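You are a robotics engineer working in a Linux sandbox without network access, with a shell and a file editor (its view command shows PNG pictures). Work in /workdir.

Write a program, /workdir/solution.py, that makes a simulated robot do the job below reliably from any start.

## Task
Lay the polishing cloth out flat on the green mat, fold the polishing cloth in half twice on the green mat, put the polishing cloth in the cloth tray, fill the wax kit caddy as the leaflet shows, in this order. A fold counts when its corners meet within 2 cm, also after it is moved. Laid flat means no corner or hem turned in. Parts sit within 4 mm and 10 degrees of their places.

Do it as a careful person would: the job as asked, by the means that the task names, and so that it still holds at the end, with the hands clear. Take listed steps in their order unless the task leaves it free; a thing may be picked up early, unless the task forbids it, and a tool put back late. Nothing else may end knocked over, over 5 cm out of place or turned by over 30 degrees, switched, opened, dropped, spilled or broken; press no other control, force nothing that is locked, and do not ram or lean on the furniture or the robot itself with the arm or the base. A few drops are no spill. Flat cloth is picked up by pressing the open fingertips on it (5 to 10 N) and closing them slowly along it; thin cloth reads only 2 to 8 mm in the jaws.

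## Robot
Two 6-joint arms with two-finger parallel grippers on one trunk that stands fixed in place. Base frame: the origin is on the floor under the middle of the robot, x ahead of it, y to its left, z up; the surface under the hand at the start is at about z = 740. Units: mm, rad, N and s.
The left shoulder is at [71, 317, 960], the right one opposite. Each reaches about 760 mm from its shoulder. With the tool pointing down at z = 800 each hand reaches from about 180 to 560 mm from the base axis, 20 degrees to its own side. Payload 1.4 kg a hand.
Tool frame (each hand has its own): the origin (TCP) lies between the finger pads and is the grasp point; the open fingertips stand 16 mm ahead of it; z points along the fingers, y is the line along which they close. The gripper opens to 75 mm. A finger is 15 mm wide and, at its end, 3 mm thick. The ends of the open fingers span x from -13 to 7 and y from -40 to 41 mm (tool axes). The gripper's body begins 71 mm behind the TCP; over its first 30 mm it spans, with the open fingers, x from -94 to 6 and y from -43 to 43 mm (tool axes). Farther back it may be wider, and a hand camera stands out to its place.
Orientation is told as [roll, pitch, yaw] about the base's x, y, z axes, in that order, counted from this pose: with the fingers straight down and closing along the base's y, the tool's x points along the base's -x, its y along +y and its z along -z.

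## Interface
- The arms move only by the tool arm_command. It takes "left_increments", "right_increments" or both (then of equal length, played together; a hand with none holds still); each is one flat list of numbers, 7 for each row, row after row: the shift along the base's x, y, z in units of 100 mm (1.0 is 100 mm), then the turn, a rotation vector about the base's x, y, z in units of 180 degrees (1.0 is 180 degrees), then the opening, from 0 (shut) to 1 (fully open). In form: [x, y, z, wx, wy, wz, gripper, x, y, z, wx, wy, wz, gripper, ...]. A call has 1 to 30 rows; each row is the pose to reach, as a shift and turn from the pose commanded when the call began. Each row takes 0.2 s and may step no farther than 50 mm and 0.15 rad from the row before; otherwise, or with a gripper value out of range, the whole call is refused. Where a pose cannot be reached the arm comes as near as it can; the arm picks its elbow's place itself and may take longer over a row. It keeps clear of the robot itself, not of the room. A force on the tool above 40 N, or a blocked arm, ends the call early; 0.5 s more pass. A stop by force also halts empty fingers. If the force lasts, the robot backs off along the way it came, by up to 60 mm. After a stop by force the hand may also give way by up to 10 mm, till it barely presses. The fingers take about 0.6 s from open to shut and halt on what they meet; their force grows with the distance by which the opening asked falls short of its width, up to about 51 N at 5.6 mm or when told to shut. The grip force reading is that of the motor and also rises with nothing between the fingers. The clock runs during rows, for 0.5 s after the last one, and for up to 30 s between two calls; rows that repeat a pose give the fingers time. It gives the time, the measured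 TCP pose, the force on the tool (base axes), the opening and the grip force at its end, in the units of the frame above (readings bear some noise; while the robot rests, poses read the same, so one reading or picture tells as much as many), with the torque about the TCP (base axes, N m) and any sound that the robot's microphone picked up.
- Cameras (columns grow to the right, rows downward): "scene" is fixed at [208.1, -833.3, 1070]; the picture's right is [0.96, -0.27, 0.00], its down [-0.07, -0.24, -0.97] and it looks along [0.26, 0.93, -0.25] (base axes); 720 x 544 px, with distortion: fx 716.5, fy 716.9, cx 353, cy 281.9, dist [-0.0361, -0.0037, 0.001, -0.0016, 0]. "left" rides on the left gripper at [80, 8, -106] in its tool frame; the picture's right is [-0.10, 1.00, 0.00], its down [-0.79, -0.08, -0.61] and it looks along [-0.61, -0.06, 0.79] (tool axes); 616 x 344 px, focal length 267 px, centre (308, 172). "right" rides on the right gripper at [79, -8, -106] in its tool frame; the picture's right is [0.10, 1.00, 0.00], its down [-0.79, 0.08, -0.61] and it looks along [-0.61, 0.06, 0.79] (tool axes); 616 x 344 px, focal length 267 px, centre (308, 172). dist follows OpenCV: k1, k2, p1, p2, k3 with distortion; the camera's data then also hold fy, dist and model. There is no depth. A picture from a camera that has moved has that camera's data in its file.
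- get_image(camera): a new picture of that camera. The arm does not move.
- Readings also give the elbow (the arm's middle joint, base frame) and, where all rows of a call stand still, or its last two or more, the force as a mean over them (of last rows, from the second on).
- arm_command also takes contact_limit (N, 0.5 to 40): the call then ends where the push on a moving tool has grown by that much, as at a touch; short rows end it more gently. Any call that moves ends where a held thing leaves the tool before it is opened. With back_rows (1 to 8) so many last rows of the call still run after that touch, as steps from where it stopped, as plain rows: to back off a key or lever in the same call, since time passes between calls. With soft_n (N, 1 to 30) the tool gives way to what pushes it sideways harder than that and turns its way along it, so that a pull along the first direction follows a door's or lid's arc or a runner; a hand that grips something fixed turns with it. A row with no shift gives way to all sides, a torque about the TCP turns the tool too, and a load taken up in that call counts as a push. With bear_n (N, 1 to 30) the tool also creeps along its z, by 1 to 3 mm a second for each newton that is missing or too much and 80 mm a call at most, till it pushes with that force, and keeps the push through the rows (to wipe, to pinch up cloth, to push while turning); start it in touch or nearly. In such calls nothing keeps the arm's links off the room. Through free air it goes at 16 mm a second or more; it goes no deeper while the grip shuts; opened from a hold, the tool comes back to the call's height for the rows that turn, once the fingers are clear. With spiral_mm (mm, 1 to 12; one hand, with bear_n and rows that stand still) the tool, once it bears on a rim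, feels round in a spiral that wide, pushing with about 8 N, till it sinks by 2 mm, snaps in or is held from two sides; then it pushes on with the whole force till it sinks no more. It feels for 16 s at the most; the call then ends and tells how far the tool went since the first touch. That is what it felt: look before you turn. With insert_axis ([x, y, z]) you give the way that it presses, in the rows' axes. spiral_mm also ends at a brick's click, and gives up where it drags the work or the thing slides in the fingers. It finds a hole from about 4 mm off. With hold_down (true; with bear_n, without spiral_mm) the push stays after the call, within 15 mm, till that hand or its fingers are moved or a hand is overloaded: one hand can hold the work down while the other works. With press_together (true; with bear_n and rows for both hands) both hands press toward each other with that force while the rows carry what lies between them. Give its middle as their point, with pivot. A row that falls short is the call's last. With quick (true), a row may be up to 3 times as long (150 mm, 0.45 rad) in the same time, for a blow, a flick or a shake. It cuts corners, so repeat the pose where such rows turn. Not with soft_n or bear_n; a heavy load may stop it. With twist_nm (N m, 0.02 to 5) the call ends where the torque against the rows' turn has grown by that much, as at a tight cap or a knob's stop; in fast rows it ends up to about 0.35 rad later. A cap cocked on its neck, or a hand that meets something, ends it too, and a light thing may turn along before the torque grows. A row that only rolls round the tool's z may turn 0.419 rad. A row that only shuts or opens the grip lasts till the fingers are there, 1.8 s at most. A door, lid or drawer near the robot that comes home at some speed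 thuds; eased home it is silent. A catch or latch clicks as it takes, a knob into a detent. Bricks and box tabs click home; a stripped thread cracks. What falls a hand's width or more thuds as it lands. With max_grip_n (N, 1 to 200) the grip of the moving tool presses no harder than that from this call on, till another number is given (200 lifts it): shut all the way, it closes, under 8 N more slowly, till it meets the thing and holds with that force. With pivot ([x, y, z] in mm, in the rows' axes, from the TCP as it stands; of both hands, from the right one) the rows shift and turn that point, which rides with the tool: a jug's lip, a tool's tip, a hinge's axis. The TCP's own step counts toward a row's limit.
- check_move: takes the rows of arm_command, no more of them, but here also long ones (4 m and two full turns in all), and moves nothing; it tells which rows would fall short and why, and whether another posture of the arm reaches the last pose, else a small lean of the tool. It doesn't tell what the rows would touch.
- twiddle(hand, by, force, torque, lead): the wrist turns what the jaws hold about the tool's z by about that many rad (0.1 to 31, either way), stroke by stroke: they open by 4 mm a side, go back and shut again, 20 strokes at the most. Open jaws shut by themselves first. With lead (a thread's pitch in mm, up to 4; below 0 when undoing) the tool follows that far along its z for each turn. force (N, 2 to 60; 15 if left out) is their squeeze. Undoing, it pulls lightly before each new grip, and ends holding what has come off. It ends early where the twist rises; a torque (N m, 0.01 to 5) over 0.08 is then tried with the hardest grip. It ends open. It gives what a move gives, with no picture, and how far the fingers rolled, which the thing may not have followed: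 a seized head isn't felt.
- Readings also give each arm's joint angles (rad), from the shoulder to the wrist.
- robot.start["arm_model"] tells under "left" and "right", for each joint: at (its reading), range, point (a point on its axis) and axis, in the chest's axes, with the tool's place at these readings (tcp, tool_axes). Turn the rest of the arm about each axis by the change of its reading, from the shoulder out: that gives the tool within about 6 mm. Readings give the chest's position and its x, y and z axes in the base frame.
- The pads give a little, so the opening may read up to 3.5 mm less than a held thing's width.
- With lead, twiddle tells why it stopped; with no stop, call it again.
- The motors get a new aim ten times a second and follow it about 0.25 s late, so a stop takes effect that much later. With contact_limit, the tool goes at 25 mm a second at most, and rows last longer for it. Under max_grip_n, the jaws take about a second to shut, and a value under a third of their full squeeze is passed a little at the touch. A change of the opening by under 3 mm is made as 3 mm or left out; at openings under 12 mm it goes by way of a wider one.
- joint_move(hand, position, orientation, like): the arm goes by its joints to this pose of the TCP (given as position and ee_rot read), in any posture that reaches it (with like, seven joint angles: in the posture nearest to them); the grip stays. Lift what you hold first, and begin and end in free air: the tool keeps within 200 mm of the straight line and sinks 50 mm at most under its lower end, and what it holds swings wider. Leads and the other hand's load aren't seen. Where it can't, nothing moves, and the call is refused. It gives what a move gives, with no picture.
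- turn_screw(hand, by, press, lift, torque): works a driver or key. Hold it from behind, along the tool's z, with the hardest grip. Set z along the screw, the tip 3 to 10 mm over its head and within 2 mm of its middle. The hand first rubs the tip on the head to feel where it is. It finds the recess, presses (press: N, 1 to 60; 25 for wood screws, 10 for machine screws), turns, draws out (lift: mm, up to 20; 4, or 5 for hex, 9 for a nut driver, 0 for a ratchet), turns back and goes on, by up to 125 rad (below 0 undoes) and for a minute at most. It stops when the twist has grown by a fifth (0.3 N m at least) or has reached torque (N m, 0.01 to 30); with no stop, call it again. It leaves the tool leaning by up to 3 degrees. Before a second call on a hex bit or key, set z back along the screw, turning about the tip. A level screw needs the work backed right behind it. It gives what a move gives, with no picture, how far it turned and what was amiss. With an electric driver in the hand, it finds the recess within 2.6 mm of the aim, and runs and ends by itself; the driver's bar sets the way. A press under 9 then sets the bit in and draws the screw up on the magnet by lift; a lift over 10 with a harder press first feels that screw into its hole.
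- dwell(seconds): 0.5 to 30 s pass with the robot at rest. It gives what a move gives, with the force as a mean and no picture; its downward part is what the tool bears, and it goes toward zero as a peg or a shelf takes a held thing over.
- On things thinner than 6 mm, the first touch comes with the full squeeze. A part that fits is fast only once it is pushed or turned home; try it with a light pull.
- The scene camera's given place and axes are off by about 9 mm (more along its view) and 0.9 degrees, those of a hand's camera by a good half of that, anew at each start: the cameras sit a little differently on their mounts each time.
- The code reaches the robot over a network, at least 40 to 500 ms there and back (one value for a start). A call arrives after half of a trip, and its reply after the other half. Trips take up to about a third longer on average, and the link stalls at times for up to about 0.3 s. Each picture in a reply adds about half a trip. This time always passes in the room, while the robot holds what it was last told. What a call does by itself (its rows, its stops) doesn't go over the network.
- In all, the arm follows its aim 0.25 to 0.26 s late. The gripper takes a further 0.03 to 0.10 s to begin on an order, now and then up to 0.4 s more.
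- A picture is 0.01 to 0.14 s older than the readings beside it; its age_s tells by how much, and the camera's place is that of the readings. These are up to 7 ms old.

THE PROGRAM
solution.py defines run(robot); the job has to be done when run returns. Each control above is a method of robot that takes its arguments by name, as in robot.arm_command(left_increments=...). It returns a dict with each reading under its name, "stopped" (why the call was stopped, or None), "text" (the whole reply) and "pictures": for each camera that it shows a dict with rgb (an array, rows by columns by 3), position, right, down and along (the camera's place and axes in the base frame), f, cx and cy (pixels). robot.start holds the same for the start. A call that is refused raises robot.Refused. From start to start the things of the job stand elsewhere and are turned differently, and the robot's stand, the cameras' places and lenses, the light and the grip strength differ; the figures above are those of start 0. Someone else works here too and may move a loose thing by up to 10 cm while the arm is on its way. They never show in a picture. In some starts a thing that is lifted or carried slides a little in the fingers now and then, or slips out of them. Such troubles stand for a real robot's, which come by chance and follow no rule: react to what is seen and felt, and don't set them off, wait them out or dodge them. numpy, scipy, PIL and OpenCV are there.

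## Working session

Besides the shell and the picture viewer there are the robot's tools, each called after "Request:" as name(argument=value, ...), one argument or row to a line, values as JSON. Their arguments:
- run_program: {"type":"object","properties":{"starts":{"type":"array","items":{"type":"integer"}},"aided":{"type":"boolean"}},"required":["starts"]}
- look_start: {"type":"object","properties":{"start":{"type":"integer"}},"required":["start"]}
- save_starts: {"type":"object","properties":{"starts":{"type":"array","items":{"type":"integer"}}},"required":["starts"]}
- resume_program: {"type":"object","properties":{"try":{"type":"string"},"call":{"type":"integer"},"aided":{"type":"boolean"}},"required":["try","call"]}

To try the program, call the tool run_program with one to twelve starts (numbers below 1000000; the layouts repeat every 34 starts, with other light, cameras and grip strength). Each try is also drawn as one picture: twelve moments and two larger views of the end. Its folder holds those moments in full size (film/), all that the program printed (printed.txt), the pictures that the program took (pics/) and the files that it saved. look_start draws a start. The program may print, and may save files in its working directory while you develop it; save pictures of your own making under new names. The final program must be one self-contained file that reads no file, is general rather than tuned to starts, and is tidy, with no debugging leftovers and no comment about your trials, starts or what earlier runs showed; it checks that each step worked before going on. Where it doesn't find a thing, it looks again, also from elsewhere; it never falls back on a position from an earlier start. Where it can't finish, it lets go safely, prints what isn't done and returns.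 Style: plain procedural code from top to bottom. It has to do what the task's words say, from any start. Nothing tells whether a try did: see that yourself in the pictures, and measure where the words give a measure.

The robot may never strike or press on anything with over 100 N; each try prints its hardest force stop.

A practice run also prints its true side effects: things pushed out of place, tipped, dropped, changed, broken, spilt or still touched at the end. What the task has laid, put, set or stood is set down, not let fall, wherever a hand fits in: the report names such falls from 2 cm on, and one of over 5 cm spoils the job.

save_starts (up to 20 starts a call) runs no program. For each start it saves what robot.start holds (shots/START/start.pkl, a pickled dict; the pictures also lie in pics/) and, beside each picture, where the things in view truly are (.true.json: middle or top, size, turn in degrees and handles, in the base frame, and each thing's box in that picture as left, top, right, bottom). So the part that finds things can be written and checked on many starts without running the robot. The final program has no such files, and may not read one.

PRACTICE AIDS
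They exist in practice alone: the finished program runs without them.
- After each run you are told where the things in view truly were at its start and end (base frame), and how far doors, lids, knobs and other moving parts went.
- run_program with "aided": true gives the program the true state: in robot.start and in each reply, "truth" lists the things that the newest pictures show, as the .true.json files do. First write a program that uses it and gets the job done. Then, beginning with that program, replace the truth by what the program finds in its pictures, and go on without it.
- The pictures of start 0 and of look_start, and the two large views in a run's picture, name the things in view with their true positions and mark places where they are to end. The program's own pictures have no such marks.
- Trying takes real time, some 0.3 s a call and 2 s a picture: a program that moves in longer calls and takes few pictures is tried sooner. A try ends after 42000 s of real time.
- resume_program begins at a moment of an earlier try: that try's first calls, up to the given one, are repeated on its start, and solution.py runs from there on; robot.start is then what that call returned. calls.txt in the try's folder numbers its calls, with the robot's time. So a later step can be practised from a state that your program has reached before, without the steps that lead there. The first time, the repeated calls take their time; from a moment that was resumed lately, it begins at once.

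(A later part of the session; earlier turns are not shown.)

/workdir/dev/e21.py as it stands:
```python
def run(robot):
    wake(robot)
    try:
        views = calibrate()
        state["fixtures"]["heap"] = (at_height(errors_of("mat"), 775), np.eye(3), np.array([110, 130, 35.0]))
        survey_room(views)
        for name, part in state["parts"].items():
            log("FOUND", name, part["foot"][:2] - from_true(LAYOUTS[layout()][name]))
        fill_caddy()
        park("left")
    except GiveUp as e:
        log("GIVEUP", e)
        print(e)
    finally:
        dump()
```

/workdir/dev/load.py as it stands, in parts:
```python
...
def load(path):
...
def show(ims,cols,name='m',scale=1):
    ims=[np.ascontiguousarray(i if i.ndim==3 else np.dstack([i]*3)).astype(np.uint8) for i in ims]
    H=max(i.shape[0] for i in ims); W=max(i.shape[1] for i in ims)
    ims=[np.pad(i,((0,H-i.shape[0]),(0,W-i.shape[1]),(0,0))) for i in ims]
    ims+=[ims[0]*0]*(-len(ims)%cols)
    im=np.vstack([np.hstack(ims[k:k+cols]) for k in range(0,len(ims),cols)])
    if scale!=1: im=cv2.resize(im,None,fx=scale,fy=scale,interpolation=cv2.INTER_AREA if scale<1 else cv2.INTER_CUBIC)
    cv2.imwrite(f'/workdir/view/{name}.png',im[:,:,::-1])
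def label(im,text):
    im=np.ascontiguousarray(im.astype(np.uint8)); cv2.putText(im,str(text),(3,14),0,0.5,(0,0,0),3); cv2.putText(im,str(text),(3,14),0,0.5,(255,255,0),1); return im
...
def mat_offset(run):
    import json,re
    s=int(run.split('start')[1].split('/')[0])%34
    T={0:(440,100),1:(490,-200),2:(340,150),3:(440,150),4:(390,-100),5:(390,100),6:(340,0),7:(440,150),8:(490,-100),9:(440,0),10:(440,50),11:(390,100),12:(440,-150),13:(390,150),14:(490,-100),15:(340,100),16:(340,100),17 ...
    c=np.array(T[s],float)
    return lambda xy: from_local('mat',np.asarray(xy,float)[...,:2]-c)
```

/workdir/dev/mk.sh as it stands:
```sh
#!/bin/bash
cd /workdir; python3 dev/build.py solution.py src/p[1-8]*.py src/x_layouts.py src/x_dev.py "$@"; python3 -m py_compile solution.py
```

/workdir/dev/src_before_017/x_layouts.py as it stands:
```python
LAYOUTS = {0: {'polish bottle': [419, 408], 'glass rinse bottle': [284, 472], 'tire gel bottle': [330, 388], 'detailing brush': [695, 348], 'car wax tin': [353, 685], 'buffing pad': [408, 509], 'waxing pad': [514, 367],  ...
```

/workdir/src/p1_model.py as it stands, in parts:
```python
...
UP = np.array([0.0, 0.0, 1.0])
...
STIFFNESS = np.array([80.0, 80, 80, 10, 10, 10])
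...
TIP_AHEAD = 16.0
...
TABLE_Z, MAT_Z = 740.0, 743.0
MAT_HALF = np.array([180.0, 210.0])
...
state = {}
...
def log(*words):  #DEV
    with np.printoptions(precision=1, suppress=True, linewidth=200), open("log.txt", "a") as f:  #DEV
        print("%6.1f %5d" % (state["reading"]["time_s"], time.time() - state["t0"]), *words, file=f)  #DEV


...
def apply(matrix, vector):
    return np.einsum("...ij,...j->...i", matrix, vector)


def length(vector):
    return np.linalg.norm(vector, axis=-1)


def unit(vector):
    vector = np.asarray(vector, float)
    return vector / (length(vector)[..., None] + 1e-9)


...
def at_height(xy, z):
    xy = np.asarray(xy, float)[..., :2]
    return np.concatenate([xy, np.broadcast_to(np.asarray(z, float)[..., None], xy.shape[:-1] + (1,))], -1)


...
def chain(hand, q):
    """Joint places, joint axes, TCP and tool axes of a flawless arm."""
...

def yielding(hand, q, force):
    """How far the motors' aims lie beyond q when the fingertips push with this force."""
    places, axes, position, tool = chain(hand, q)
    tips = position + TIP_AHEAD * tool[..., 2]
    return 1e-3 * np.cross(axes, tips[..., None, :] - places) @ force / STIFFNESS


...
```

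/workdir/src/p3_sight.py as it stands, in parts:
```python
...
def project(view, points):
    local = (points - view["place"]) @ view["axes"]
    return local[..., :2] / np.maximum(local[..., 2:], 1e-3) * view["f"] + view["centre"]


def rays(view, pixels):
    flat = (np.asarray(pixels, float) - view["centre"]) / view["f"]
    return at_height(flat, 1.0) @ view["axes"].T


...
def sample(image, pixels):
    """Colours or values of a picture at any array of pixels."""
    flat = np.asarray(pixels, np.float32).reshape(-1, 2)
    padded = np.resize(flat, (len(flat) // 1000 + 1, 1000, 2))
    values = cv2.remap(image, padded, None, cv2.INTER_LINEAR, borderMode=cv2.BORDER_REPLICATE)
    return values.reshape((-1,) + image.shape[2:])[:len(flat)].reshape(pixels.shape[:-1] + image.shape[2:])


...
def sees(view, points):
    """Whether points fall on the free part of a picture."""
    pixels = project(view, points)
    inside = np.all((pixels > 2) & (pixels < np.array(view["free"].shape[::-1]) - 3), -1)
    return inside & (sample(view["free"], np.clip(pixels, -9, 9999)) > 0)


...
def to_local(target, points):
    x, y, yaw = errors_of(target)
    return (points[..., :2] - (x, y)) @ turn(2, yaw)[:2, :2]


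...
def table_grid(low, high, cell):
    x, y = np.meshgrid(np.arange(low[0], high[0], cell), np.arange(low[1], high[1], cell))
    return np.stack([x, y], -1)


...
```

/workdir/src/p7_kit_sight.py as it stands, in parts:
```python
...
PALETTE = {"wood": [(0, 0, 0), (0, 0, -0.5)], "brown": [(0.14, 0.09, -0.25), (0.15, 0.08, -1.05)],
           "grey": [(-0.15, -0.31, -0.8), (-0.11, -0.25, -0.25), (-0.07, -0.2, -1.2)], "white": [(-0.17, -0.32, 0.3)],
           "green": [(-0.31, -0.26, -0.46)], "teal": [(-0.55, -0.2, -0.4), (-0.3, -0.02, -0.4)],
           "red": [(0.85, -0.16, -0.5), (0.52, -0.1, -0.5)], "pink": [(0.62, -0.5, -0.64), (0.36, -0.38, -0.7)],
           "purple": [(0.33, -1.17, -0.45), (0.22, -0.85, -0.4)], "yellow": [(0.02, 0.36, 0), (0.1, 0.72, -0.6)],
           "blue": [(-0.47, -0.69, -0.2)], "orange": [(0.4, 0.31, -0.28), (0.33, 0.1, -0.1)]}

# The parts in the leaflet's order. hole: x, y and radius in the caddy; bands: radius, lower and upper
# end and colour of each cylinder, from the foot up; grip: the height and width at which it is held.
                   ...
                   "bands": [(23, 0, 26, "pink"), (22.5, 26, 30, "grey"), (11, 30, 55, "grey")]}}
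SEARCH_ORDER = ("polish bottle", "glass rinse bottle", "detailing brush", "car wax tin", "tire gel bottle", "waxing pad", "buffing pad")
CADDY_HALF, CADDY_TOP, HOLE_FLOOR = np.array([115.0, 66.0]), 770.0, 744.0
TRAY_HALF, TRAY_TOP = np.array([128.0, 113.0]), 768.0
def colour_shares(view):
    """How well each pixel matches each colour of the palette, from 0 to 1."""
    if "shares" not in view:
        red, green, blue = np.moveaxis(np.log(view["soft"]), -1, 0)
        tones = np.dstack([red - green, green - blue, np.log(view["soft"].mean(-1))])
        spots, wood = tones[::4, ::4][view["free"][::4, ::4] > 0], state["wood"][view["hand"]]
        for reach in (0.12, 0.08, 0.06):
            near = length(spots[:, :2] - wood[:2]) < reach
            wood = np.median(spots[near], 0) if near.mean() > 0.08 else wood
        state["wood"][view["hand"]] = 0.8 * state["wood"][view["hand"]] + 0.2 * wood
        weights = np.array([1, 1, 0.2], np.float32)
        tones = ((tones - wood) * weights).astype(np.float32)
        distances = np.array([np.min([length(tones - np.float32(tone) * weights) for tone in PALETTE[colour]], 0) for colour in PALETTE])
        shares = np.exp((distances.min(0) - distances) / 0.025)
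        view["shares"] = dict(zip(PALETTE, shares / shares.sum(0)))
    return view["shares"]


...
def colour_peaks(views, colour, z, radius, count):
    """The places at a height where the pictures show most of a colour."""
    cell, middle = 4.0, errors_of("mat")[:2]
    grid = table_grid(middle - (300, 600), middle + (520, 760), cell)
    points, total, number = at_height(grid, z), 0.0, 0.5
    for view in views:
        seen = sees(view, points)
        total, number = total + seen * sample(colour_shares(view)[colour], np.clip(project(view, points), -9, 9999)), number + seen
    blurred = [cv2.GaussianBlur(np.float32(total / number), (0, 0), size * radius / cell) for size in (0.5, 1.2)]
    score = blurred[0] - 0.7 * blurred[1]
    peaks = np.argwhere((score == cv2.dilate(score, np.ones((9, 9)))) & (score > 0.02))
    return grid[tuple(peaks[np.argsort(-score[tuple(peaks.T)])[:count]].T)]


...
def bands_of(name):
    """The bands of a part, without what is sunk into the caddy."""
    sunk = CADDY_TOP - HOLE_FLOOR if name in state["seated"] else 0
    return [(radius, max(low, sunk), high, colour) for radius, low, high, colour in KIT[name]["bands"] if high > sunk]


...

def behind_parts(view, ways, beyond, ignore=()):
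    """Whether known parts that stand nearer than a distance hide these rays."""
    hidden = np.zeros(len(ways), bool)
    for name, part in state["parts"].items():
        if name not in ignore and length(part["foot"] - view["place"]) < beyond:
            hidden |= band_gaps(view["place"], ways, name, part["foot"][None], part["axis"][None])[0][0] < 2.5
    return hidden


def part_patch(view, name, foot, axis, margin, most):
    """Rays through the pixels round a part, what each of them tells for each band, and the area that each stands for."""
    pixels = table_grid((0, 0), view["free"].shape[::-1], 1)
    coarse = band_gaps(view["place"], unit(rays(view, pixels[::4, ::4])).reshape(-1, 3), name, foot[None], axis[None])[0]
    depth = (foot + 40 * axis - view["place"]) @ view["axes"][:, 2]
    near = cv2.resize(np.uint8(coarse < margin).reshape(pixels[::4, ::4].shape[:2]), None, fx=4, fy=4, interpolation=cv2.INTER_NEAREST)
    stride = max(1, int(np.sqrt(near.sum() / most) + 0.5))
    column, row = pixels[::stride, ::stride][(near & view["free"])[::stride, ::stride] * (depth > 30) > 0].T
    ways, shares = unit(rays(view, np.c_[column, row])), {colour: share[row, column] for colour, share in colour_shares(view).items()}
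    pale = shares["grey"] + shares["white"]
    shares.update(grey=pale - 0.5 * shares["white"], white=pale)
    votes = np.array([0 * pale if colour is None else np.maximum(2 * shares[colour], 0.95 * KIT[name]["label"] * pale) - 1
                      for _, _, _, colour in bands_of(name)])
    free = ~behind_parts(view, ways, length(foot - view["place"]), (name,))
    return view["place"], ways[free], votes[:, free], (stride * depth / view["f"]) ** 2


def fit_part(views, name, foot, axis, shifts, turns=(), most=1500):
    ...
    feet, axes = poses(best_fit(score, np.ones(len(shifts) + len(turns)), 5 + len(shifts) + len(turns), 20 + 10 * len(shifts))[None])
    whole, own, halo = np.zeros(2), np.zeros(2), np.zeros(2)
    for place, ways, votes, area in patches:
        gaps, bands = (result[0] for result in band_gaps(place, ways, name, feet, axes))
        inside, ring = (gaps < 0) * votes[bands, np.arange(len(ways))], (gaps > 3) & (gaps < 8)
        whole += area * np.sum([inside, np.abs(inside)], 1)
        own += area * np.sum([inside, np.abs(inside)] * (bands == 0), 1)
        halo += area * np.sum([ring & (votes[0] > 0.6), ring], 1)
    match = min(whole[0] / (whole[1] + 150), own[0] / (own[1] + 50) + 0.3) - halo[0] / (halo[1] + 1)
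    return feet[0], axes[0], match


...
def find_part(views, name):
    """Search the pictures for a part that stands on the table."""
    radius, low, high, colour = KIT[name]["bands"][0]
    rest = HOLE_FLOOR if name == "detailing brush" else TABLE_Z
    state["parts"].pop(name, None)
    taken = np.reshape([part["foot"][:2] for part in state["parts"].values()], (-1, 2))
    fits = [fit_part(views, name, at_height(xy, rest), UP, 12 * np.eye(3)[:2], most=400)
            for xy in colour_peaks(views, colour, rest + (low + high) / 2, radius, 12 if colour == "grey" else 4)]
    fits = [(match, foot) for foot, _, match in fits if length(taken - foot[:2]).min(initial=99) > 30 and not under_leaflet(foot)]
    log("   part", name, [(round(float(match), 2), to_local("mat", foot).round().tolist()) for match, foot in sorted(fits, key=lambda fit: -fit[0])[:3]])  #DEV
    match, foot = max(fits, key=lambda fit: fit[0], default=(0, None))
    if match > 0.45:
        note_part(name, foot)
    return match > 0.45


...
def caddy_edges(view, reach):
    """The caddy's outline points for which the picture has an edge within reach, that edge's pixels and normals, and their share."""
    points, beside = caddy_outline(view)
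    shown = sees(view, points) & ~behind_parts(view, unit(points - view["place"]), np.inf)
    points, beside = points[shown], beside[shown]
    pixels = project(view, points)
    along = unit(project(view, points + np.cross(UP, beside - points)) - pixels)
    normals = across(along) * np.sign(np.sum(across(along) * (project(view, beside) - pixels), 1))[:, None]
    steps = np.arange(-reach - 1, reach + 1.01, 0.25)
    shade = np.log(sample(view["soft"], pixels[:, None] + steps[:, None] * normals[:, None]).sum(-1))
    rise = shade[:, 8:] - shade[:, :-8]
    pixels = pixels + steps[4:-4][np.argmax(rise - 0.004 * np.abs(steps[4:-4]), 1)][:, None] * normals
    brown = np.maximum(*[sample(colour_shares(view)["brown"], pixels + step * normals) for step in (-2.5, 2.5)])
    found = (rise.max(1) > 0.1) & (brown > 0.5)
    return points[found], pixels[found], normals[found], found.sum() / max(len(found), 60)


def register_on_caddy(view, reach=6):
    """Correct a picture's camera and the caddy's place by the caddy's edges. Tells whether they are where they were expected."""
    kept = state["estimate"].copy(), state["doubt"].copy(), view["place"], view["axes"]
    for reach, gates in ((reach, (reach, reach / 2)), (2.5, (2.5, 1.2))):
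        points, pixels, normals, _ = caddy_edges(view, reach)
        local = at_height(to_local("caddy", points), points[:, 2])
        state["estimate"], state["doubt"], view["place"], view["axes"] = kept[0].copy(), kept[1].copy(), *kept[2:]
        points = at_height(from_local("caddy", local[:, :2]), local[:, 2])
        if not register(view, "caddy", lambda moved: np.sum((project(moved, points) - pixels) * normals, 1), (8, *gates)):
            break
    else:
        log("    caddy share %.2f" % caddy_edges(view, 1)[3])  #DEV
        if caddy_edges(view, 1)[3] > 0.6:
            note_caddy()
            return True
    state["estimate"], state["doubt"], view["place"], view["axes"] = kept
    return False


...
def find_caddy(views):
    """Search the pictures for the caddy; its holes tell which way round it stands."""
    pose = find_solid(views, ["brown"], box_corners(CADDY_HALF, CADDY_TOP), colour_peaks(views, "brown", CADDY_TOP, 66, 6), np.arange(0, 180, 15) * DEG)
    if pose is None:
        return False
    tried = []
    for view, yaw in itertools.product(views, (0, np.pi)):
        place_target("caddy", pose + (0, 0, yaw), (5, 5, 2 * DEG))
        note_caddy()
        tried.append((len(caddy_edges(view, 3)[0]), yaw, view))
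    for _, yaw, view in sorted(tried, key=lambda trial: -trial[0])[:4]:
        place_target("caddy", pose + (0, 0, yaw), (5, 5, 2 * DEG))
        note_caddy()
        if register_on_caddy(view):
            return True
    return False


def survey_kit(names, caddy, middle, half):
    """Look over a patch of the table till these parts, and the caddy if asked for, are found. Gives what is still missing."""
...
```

View /workdir/view/m.png

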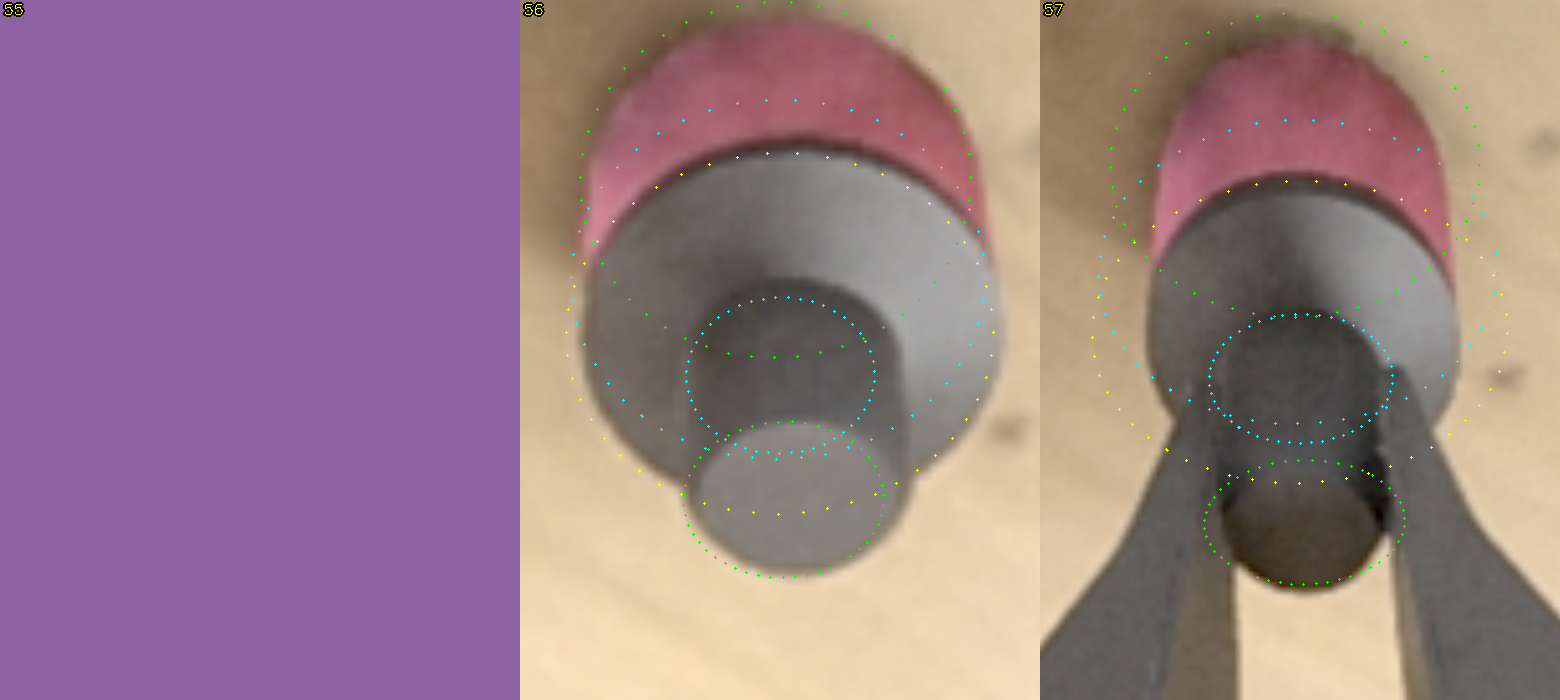

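```bash
cd /workdir/runs; grep -l "left the tool" */log.txt | tr '\n' ' '; echo; grep -h "TEXT" 0[12]*/log.txt 03*/log.txt | grep "left the tool" | cut -c1-260 | head -5; echo; for r in 031_start*; do echo $r $(grep -h "SEATED" $r/log.txt | awk '{ $1=""; $2=""; $3=""; print}' | sed 's/bottle//; s/match//; s/off//' | tr -s ' ' | tr '\n' ';'); done; grep -h GRIPPED 031_start{4,9,10}/log.txt | cut -c14-130; ls 031_start4
```

```text
006_start0/log.txt 006_start1/log.txt 006_start7/log.txt 007_start2/log.txt 007_start22/log.txt 007_start3/log.txt 007_start5/log.txt 007_start6/log.txt 007_start7/log.txt 008_start2/log.txt 008_start3/log.txt 008_start4/log.txt 008_start6/log.txt 009_start0/log.txt 009_start1/log.txt 009_start12/log.txt 009_start27/log.txt 009_start5/log.txt 009_start6/log.txt 009_start7/log.txt 012_start3/log.txt 013_start3/log.txt 015_start3/log.txt 017_start0/log.txt 017_start1/log.txt 017_start12/log.txt 017_start2/log.txt 017_start22/log.txt 017_start27/log.txt 017_start3/log.txt 017_start4/log.txt 017_start5/log.txt 017_start7/log.txt 017_start9/log.txt 018_start0/log.txt 018_start1/log.txt 018_start11/log.txt 018_start13/log.txt 018_start17/log.txt 018_start2/log.txt 018_start22/log.txt 018_start26/log.txt 018_start4/log.txt 018_start6/log.txt 018_start8/log.txt 018_start9/log.txt 019_start0/log.txt 019_start1/log.txt 019_start11/log.txt 019_start13/log.txt 019_start17/log.txt 019_start2/log.txt 019_start22/log.txt 019_start26/log.txt 019_start4/log.txt 019_start6/log.txt 019_start8/log.txt 019_start9/log.txt 020_start0/log.txt 020_start1/log.txt 020_start11/log.txt 020_start13/log.txt 020_start17/log.txt 020_start2/log.txt 020_start22/log.txt 020_start26/log.txt 020_start4/log.txt 020_start6/log.txt 020_start8/log.txt 020_start9/log.txt 021_start0/log.txt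 021_start1/log.txt 021_start11/log.txt 021_start13/log.txt 021_start17/log.txt 021_start2/log.txt 021_start22/log.txt 021_start26/log.txt 021_start4/log.txt 021_start5/log.txt 021_start8/log.txt 021_start9/log.txt 022_start0/log.txt 022_start12/log.txt 022_start13/log.txt 022_start17/log.txt 022_start26/log.txt 022_start5/log.txt 022_start8/log.txt 022_start9/log.txt 
 424.3   242   TEXT ['stops so far: 5', 'stopped in row 11 (left hand): the held thing left the tool; the commanded pose is now the measured one']
 424.3   242 TEXT ['stops so far: 5', 'stopped in row 11 (left hand): the held thing left the tool; the commanded pose is now the measured one']
 389.1    49   TEXT ['stopped in row 9 (left hand): the held thing left the tool; the commanded pose is now the measured one']
 433.0   165   TEXT ['stopped in row 11 (left hand): the held thing left the tool; the commanded pose is now the measured one']
  94.0   486   TEXT ['stopped in row 4 (left hand): the held thing left the tool; the commanded pose is now the measured one']

031_start0 polish 0.84 [-1.5 -1.3 4.5]; glass rinse 0.80 [ 0.5 -1.7 6.5];
031_start1 polish 0.72 [ 2.3 -0.1 3.2]; glass rinse 0.91 [-1.3 1.1 5.9];
031_start10 polish 0.77 [ 0.8 -1.9 -0.1]; glass rinse 0.82 [ 1.5 -0.5 5.7]; tire gel 0.85 [-0.9 -2.4 5.8];
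031_start22
031_start26
031_start3
031_start4 polish 0.81 [-2.3 1.5 1.6]; glass rinse 0.83 [-3.1 -0.3 6.1]; tire gel 0.72 [-2.4 1.1 1.8]; detailing brush 0.16 [ -0.9 -1.7 -17. ]; car wax tin 0.66 [-2.3 -3.1 10.3];
031_start9 polish 0.38 [ 0.3 -2.6 -19.5]; glass rinse 0.85 [ 1.1 -1.7 4.4];
GRIPPED polish bottle width 24.4 force 22.3 off [ 1.  -0.8  1.5]
GRIPPED glass rinse bottle width 23.2 force 22.2 off [0.9 0.8 1.2]
GRIPPED tire gel bottle width 22.8 force 20.7 off [0.6 0.4 0.9]
GRIPPED detailing brush width 20.2 force 22.5 off [ 0.6 -0.8  1.1]
GRIPPED car wax tin width 54.7 force 20.6 off [ 0.7 -0.4  0. ]
GRIPPED waxing pad width 16.6 force 20.4 off [2.4 1.  0.6]
GRIPPED polish bottle width 24.0 force 27.2 off [-2.7 -0.7 -0.9]
GRIPPED glass rinse bottle width 23.5 force 24.1 off [-1.6  1.4  0.7]
GRIPPED tire gel bottle width 23.5 force 22.8 off [ 0.7 -0.6  0.3]
GRIPPED polish bottle width 24.6 force 23.0 off [-0.8  1.3  0.3]
GRIPPED glass rinse bottle width 25.9 force 21.6 off [-0.8 -0.1  0.9]
GRIPPED tire gel bottle width 23.0 force 22.5 off [ 0.3 -0.7  0.5]
GRIPPED detailing brush width 22.7 force 23.6 off [-0.7  0.5 -0.3]
calls.txt
film
film.png
log.txt
pics
printed.txt
solution.py
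views.pkl
```

```bash
cd /workdir/runs; for r in 031_start*; do echo $r; grep -h "   part\|FOUND" $r/log.txt | grep -i "gel\|pad" | cut -c14-170 | head -9; done; cat ../dev/t25.py
```

```text
031_start0
   part tire gel bottle [(0.42, [-112.0, 288.0]), (0.04, [64.0, 739.0]), (-0.52, [202.0, 669.0])]
   part waxing pad [(0.79, [75.0, 267.0])]
   part buffing pad [(0.55, [-33.0, 410.0]), (0.46, [-231.0, 208.0]), (0.28, [56.0, 727.0])]
   part tire gel bottle [(0.36, [-111.0, 287.0]), (0.08, [62.0, 741.0]), (-0.56, [202.0, 669.0])]
   part tire gel bottle [(0.29, [-110.0, 287.0]), (-0.68, [241.0, 699.0]), (-0.9, [183.0, 730.0])]
   part tire gel bottle [(0.27, [-110.0, 287.0]), (-0.1, [117.0, 742.0]), (-0.45, [-91.0, 555.0])]
   part tire gel bottle [(0.2, [-110.0, 287.0]), (-0.29, [119.0, 741.0]), (-0.5, [-91.0, 554.0])]
   part tire gel bottle [(0.26, [-112.0, 288.0]), (0.0, [397.0, 755.0]), (-1.35, [287.0, 698.0])]
   part tire gel bottle [(0.47, [196.0, 714.0]), (0.4, [-112.0, 288.0]), (-0.67, [171.0, 697.0])]
031_start1
   part tire gel bottle [(0.44, [231.0, 357.0])]
   part waxing pad []
   part buffing pad [(0.87, [-55.0, 419.0]), (0.54, [-254.0, 377.0]), (0.25, [-249.0, 469.0])]
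   part tire gel bottle [(0.44, [231.0, 357.0])]
   part waxing pad [(0.85, [-128.0, 388.0])]
   part tire gel bottle [(0.41, [231.0, 358.0])]
   part tire gel bottle [(0.4, [233.0, 358.0])]
   part tire gel bottle [(0.45, [233.0, 358.0])]
FOUND buffing pad [-0.3  0.8]
031_start10
   part tire gel bottle [(0.47, [-7.0, 281.0]), (-0.12, [-40.0, 728.0]), (-0.66, [-180.0, 336.0])]
   part waxing pad [(0.47, [-107.0, 463.0])]
   part buffing pad [(0.86, [-99.0, 570.0]), (0.51, [-236.0, 598.0]), (0.07, [-46.0, 733.0])]
FOUND tire gel bottle [-2.5  0.6]
FOUND waxing pad [-1.4  1.8]
FOUND buffing pad [-4.4  3.1]
031_start22
   part tire gel bottle [(0.25, [-45.0, 287.0]), (0.0, [124.0, 634.0]), (-0.06, [220.0, 703.0])]
   part waxing pad []
   part buffing pad [(0.87, [-147.0, 407.0]), (0.66, [-232.0, 315.0]), (0.65, [-232.0, 314.0])]
   part tire gel bottle [(0.22, [-45.0, 287.0]), (0.0, [136.0, 643.0]), (-0.1, [218.0, 704.0])]
   part waxing pad [(0.0, [-30.0, 396.0])]
   part tire gel bottle [(0.24, [-45.0, 288.0]), (-0.58, [219.0, 709.0])]
   part waxing pad [(0.45, [-114.0, 532.0])]
   part tire gel bottle [(0.29, [-46.0, 289.0]), (-0.54, [255.0, 661.0]), (-0.68, [233.0, 711.0])]
   part tire gel bottle [(0.34, [-46.0, 289.0]), (-0.53, [255.0, 661.0]), (-0.67, [232.0, 711.0])]
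031_start26
   part tire gel bottle [(0.68, [251.0, 100.0]), (-0.16, [277.0, 4.0])]
   part waxing pad []
   part buffing pad [(0.67, [-46.0, 445.0]), (0.38, [-258.0, 225.0]), (0.09, [-129.0, 729.0])]
   part waxing pad [(0.7, [-145.0, 343.0])]
FOUND tire gel bottle [ 4.  -1.1]
FOUND buffing pad [-2.5  2.1]
FOUND waxing pad [-1.5  0.7]
031_start3
   part tire gel bottle [(0.57, [85.0, 253.0]), (0.1, [66.0, 729.0]), (-0.65, [156.0, 679.0])]
   part waxing pad [(0.0, [371.0, 340.0])]
   part buffing pad [(0.92, [-128.0, 438.0]), (0.72, [-232.0, 366.0]), (0.45, [-283.0, 14.0])]
031_start4
   part tire gel bottle [(0.59, [89.0, 245.0]), (-0.15, [267.0, -21.0]), (-0.46, [59.0, 737.0])]
   part waxing pad [(0.51, [-129.0, 447.0])]
   part buffing pad [(0.38, [-229.0, 286.0]), (0.36, [58.0, 725.0]), (0.33, [57.0, 727.0])]
   part buffing pad [(0.41, [-229.0, 287.0]), (0.35, [58.0, 726.0]), (0.34, [58.0, 726.0])]
   part buffing pad [(0.32, [-227.0, 319.0]), (0.17, [56.0, 728.0]), (0.14, [-110.0, 748.0])]
   part buffing pad [(0.46, [478.0, -237.0]), (0.34, [-228.0, 380.0]), (0.17, [56.0, 728.0])]
FOUND tire gel bottle [-0.6  0.6]
FOUND waxing pad [-1.2  1.6]
FOUND buffing pad [ 606.6 -598.2]
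031_start9
   part tire gel bottle [(0.45, [-47.0, 374.0]), (-0.21, [241.0, -44.0]), (-0.21, [99.0, 705.0])]
   part waxing pad [(0.69, [-121.0, 319.0])]
   part buffing pad [(0.57, [-235.0, 299.0]), (0.31, [-84.0, 532.0]), (0.11, [0.0, 726.0])]
FOUND tire gel bottle [-1.5  0.2]
FOUND waxing pad [-2.1 -1.4]
FOUND buffing pad [-154.1 -231.9]
from load import *
import sys
def lg(*w):
    if 'part' in w[0] and '-v' not in sys.argv: global last; last=w[2]
    elif 'solid' in w[0]: print(*w)
S.log=lg
for s in [int(a) for a in sys.argv[1:] if a[0]!='-']:
    V=load(f'011_start{s}'); L=S.LAYOUTS[s]; conv=mat_offset(f'011_start{s}')
    state.update(parts={},fixtures={},seated=[],wood={h:np.array([.19,.35,5.]) for h in HANDS})
    vs=[v for v in V if v.get('tag')=='parts']; t=time.time()
    print('START',s)
    find_leaflet(vs+[v for v in V if v.get('tag')=='leaflet']); find_tray([v for v in V if v.get('tag')=='tray'])
    out=[]
    for name in ("polish bottle","glass rinse bottle","detailing brush","car wax tin","tire gel bottle","waxing pad","buffing pad"):
        ok=find_part(vs,name); out.append(f"{name[:5]} {[m for m,_ in last[:2]]} {length(state['parts'][name]['foot'][:2]-conv(np.array(L[name]))) if ok else -1:.0f}")
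    print('  ',' | '.join(out))
    ok=find_caddy(vs); print('      caddy',ok,errors_of('caddy')[:2]-conv(np.array(L['wax kit caddy'])),wrapped(errors_of('caddy')[2]-L['caddy yaw']*DEG-errors_of('mat')[2])/DEG)
```

```bash
cd /workdir/dev; cat > v18.py <<'E'
from load import *
import sys,re
ims=[]
for run in sys.argv[1:]:
    V={v['number']:v for v in load(run)}
    n=0; first=None
    for line in open(f'/workdir/runs/{run}/log.txt'):
        m=re.search(r'picture (\d+)',line)
        if m: n=int(m.group(1))
        if '   part ' in line: first=n; break
    ims+=[label(V[k]['rgb'],f"{run} {k} {V[k]['hand']} {V[k]['place'].round()}") for k in range(first-2,first+1)]
show(ims,3,scale=0.86)
E
python3 v18.py 031_start4 031_start9 031_start22 031_start0
```

```text
(no output)
```

View /workdir/view/m.png

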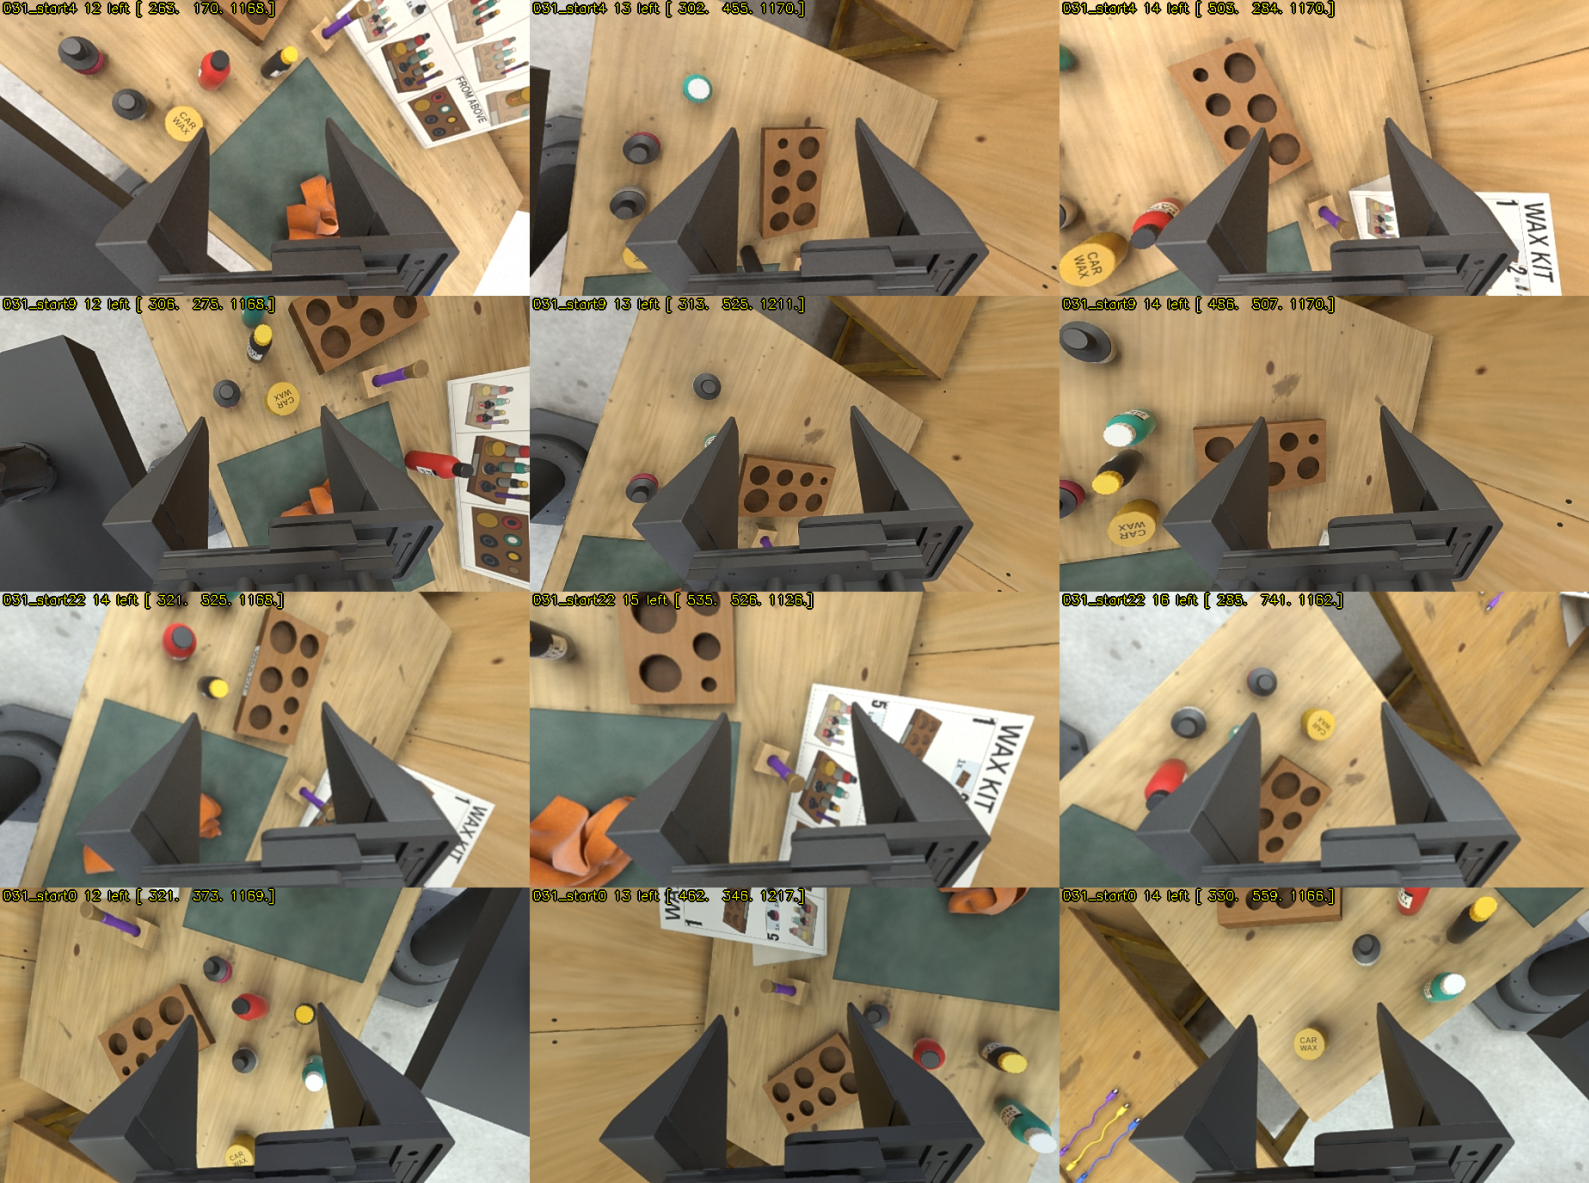

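```bash
cd /workdir/dev; cat > t30.py <<'E'
from load import *
import sys,re
S.log=lambda *w: None
ims=[]
for run in sys.argv[1:]:
    VV=load(run); V={v['number']:v for v in VV}; s=int(run.split('start')[1]); L=S.LAYOUTS[s]; conv=mat_offset(run)
    n=0
    for line in open(f'/workdir/runs/{run}/log.txt'):
        m=re.search(r'picture (\d+)',line)
        if m: n=int(m.group(1))
        if '   part ' in line: break
    state['parts']={}; state['seated']=[]
    for name in ("tire gel bottle","waxing pad","buffing pad"):
        foot=at_height(conv(np.array(L[name])),740)
        vs=[V[k] for k in range(n-3,n+1) if sees(V[k],foot+30*UP)][:2]
        for v in vs+vs[:2-len(vs)]:
            c=project(v,foot+40*UP); px=table_grid((0,0),(130,130),1)/1.6+c-65/1.6
            sh=colour_shares(v); cols={"wood":(200,170,110),"brown":(110,60,20),"grey":(90,90,90),"white":(255,255,255),"green":(0,110,0),"teal":(0,200,200),"red":(255,0,0),"pink":(255,100,180),"purple":(130,0,200),"yellow":(255,255,0),"blue":(0,0,255),"orange":(255,128,0)}
            cl=sum(sample(np.float32(sh[k]),px)[...,None]*np.array(cols[k]) for k in cols)
            ims+=[label(sample(v['rgb'],px),s),cl]
show(ims,12)
E
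python3 t30.py 031_start4 031_start9 031_start22 031_start0 031_start1 031_start3 031_start10 031_start26
```

```text
(no output)
```

View /workdir/view/m.png

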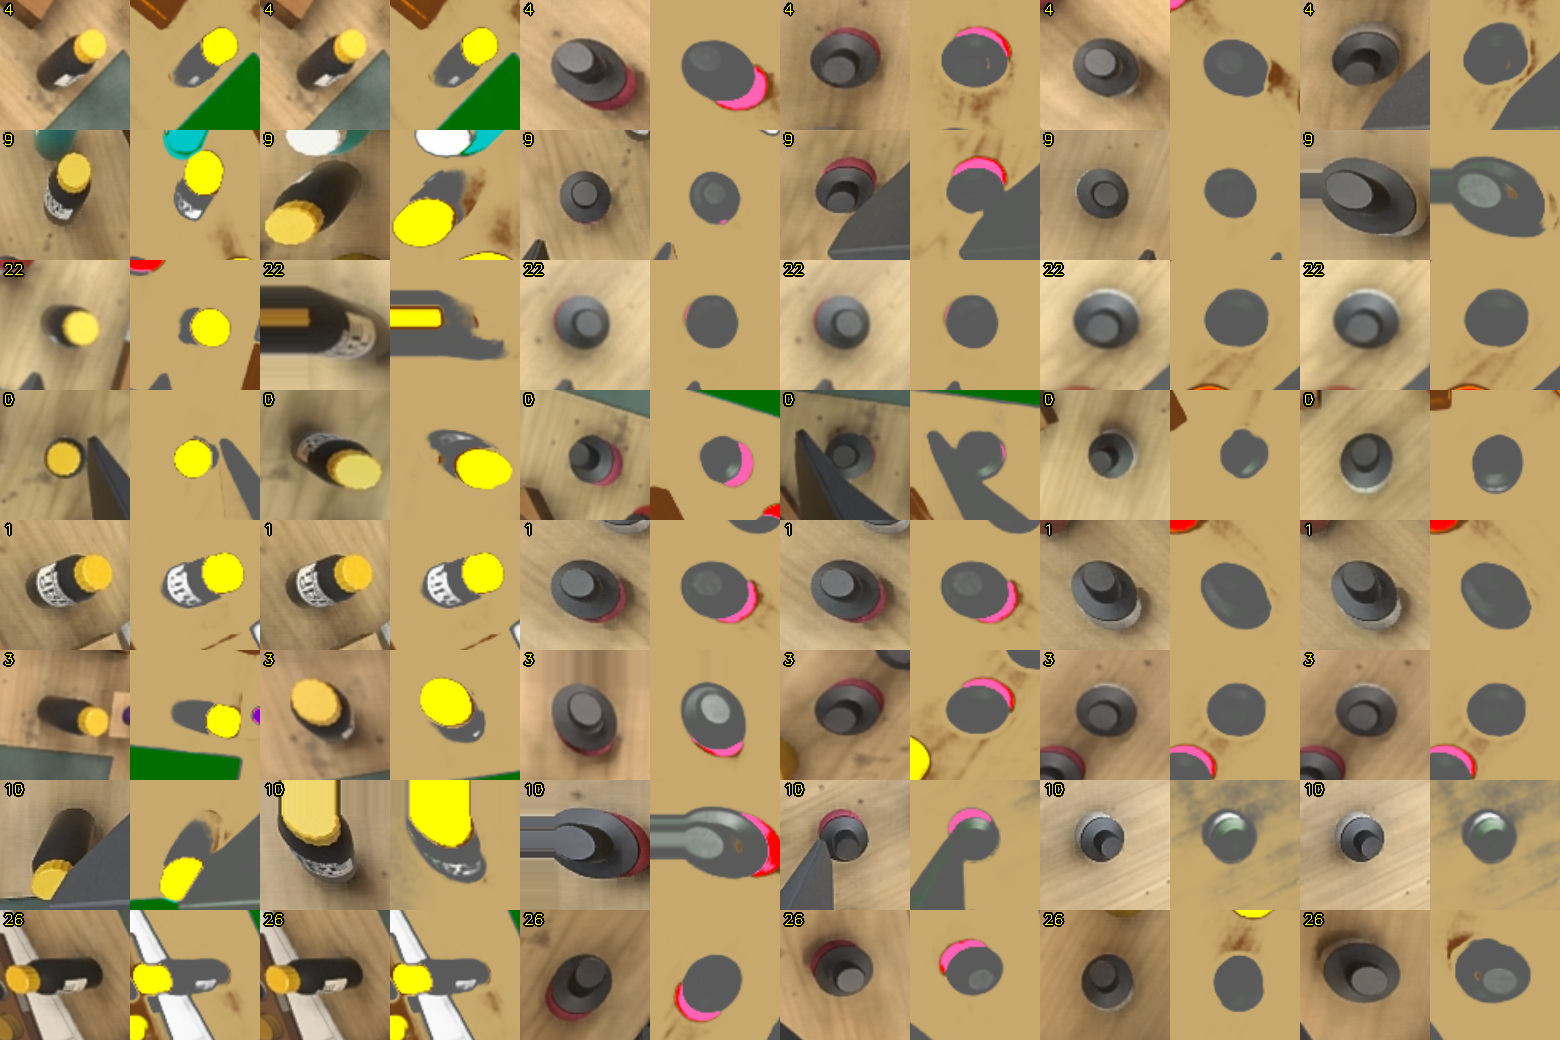

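```bash
cd /workdir; cp -r src dev/old/src_031; python3 - <<'E'
import re
p='src/p1_model.py'; s=open(p).read()
s=s.replace('''def yielding(hand, q, force):
    """How far the motors' aims lie beyond q when the fingertips push with this force."""
    places, axes, position, tool = chain(hand, q)
    tips = position + TIP_AHEAD * tool[..., 2]
    return 1e-3 * np.cross(axes, tips[..., None, :] - places) @ force / STIFFNESS
''','''def yielding(hand, q, force, point=(0.0, 0.0, TIP_AHEAD)):
    """How far the motors' aims lie beyond q when a point that rides with the tool pushes with this force."""
    places, axes, position, tool = chain(hand, q)
    return 1e-3 * apply(np.cross(axes, (position + tool @ point)[..., None, :] - places), force) / STIFFNESS
''')
open(p,'w').write(s)

p='src/p7_kit_sight.py'; s=open(p).read()
a=s.index('# The parts in the leaflet'); b=s.index('SEARCH_ORDER =')
s=s[:a]+'''# The parts in the leaflet's order. hole: x, y and radius in the caddy; grip: the height, width and force with
# which it is held; bands: radius, lower and upper end and colour of each cylinder, the most telling one first.
KIT = {
    "polish bottle": {"hole": (-80.0, 30.0, 22.0), "grip": (109, 24, 40),
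                      "bands": [(21, 22, 88, "red"), (16, 88, 97, "red"), (12, 97, 115, "grey"), (21, 0, 22, "red")]},
    "glass rinse bottle": {"hole": (-20.0, 30.0, 20.0), "grip": (104, 24, 40),
                           "bands": [(19, 22, 84, "teal"), (15, 84, 93, "teal"), (12, 93, 110, "white"), (19, 0, 22, "teal")]},
    "tire gel bottle": {"hole": (38.0, 30.0, 18.0), "grip": (95, 24, 40),
                        "bands": [(12, 85, 100, "yellow"), (17, 22, 77, "grey"), (14, 77, 85, "grey"), (17, 0, 22, "grey")]},
    "detailing brush": {"hole": (88.0, 30.0, 10.2), "grip": (115, 24, 40),
                        "bands": [(8.7, 26, 100, "purple"), (12, 100, 125, None), (8.7, 0, 26, "purple")]},
    "car wax tin": {"hole": (-74.0, -28.0, 28.0), "grip": (42, 56, 30),
                    "bands": [(27, 0, 36, "yellow"), (28, 36, 46, "yellow")]},
    "buffing pad": {"hole": (4.0, -28.0, 24.0), "grip": (48, 21, 12),
                    "bands": [(23, 0, 26, "grey"), (22.5, 26, 30, "grey"), (11, 30, 55, "grey")]},
    "waxing pad": {"hole": (76.0, -28.0, 24.0), "grip": (48, 21, 12),
                   "bands": [(23, 0, 26, "pink"), (22.5, 26, 30, "grey"), (11, 30, 55, "grey")]}}
'''+s[b:]
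s=s.replace('''CADDY_HALF, CADDY_TOP, HOLE_FLOOR = np.array([115.0, 66.0]), 770.0, 744.0''','''CADDY_HALF, CADDY_TOP, HOLE_FLOOR, STAND_FLOOR = np.array([115.0, 66.0]), 770.0, 748.0, 744.0''')
s=s.replace('''        view["shares"] = dict(zip(PALETTE, shares / shares.sum(0)))
''','''        view["shares"] = dict(zip(PALETTE, shares / shares.sum(0)), dark=np.clip(-1.9 - tones[..., 2] / 0.06, 0, 1))
''')
s=s.replace('''    score = blurred[0] - 0.7 * blurred[1]
''','''    score = (blurred[0] - blurred[1]) * (to_local("mat", grid)[..., 0] > -MAT_HALF[0] - 15)
''').replace('(score > 0.02)','(score > 0.01)')
s=s.replace('''def behind_parts(view, ways, beyond, ignore=()):
    """Whether known parts that stand nearer than a distance hide these rays."""
    hidden = np.zeros(len(ways), bool)
    for name, part in state["parts"].items():
        if name not in ignore and length(part["foot"] - view["place"]) < beyond:
''','''def behind_parts(view, ways, ignore=()):
    """Whether these rays meet a known part."""
    hidden = np.zeros(len(ways), bool)
    for name, part in state["parts"].items():
        if name not in ignore:
''')
s=s.replace('''    shares.update(grey=pale - 0.5 * shares["white"], white=pale)
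    votes = np.array([0 * pale if colour is None else np.maximum(2 * shares[colour], 0.95 * KIT[name]["label"] * pale) - 1
                      for _, _, _, colour in bands_of(name)])
    free = ~behind_parts(view, ways, length(foot - view["place"]), (name,))
''','''    shares.update(grey=np.maximum(pale - 0.5 * shares["white"], shares["dark"] * (shares["wood"] + shares["yellow"])), white=pale)
    votes = np.array([0 * pale if colour is None else np.maximum(2 * shares[colour], 0.95 * ("bottle" in name) * pale) - 1
                      for _, _, _, colour in bands_of(name)])
    if foot[2] < HOLE_FLOOR and bands_of(name)[-1][1] == 0:
        votes[-1] = np.maximum(votes[-1], 0)  # On the table, a bottle's foot mirrors the wood, and the brush's is in its stand.
    free = ~behind_parts(view, ways, (name,))
''')
s=s.replace('''    match = min(whole[0] / (whole[1] + 150), own[0] / (own[1] + 50) + 0.3) - halo[0] / (halo[1] + 1)
''','''    match = min(whole[0] / (whole[1] + 150), own[0] / (own[1] + 50) + 0.3 + (bands_of(name)[0][3] == "grey")) - halo[0] / (halo[1] + 1)
''')
s=s.replace('''rest = HOLE_FLOOR if name == "detailing brush" else TABLE_Z''','''rest = STAND_FLOOR if name == "detailing brush" else TABLE_Z''')
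s=s.replace('''    state["parts"].pop(name, None)
    taken =''','''    state["parts"].pop(name, None)
    if name == "buffing pad" and "waxing pad" not in state["parts"]:
        return False  # From above the pads look alike, so the pink one has to be known first.
    taken =''')
s=s.replace('''~behind_parts(view, unit(points - view["place"]), np.inf)''','''~behind_parts(view, unit(points - view["place"]))''')
s=s.replace('''if caddy_edges(view, 1)[3] > 0.6:''','''if caddy_edges(view, 1)[3] > least:''').replace('def register_on_caddy(view, reach=6):','def register_on_caddy(view, least=0.43, reach=6):')
s=s.replace('''        if register_on_caddy(view):
            return True
    return False


def survey_kit''','''        if register_on_caddy(view, 0.6):
            return True
    return False


def survey_kit''')
open(p,'w').write(s)
E
cat > dev/t31.py <<'E'
from load import *
import sys,re
def lg(*w):
    global last
    if 'part' in w[0]: last=w[2]
S.log=lg
for run in sys.argv[1:]:
    VV=load(run); V={v['number']:v for v in VV}; s=int(run.split('start')[1]); L=S.LAYOUTS[s]; conv=mat_offset(run)
    n=0
    for line in open(f'/workdir/runs/{run}/log.txt'):
        m=re.search(r'picture (\d+)',line)
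        if m: n=int(m.group(1))
        if '   part ' in line: break
    state['parts']={}; state['seated']=[]; vs=[V[k] for k in range(n-3,n+1) if V[k]['hand']=='left' and V[k]['place'][2]>1100]; out=[]
    for name in SEARCH_ORDER:
        last=[]
        ok=find_part(vs,name); out.append(f"{name[:5]} {[m for m,_ in last[:2]]} {length(state['parts'][name]['foot'][:2]-conv(np.array(L[name]))) if ok else -1:.0f}")
    print(s,len(vs),' | '.join(out),find_caddy(vs))
E
cd dev; ./mk.sh dev/e21.py; (python3 t31.py 031_start{0,1,3,4} & python3 t31.py 031_start{9,10,22,26}; wait)
```

```text
0 3 polis [0.7] 2 | glass [0.69] 4 | detai [0.87, 0.87] 6 | car w [0.42, 0.25] -1 | tire  [0.68, 0.3] 2 | waxin [0.86] 1 | buffi [0.86, 0.46] 3 True
1 3 polis [0.69, -0.62] 3 | glass [0.81, 0.75] 1 | detai [0.75, 0.75] 1 | car w [0.94, -0.36] 3 | tire  [0.82] 3 | waxin [] -1 | buffi [] -1 True
3 3 polis [0.65, 0.61] 8 | glass [0.72, 0.0] 2 | detai [0.78] 2 | car w [0.56, -0.04] 1 | tire  [0.75, 0.24] 1 | waxin [0.0] -1 | buffi [] -1 True
4 3 polis [0.56, 0.0] 2 | glass [0.8, 0.77] 3 | detai [0.87, 0.77] 1 | car w [0.95, 0.26] 1 | tire  [0.93, 0.14] 1 | waxin [0.65] 2 | buffi [0.66, 0.36] 2 True
9 3 polis [0.86, 0.83] 7 | glass [0.87, 0.02] 2 | detai [0.87, 0.87] 6 | car w [0.77, 0.42] 1 | tire  [0.78, 0.3] 2 | waxin [0.7] 3 | buffi [0.84, 0.26] 3 True
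10 3 polis [0.59, 0.0] 2 | glass [0.79] 1 | detai [0.65] 4 | car w [0.84, 0.0] 2 | tire  [0.79, -0.19] 1 | waxin [0.55] 2 | buffi [0.86, 0.26] 7 True
22 3 polis [0.8] 1 | glass [0.81, -0.15] 3 | detai [0.66] 6 | car w [0.95, 0.69] 2 | tire  [0.73, 0.55] 518 | waxin [] -1 | buffi [] -1 True
26 3 polis [0.63, -0.64] 0 | glass [0.78] 2 | detai [0.81] 3 | car w [0.7, 0.36] 1 | tire  [0.86, 0.29] 1 | waxin [] -1 | buffi [] -1 True
```

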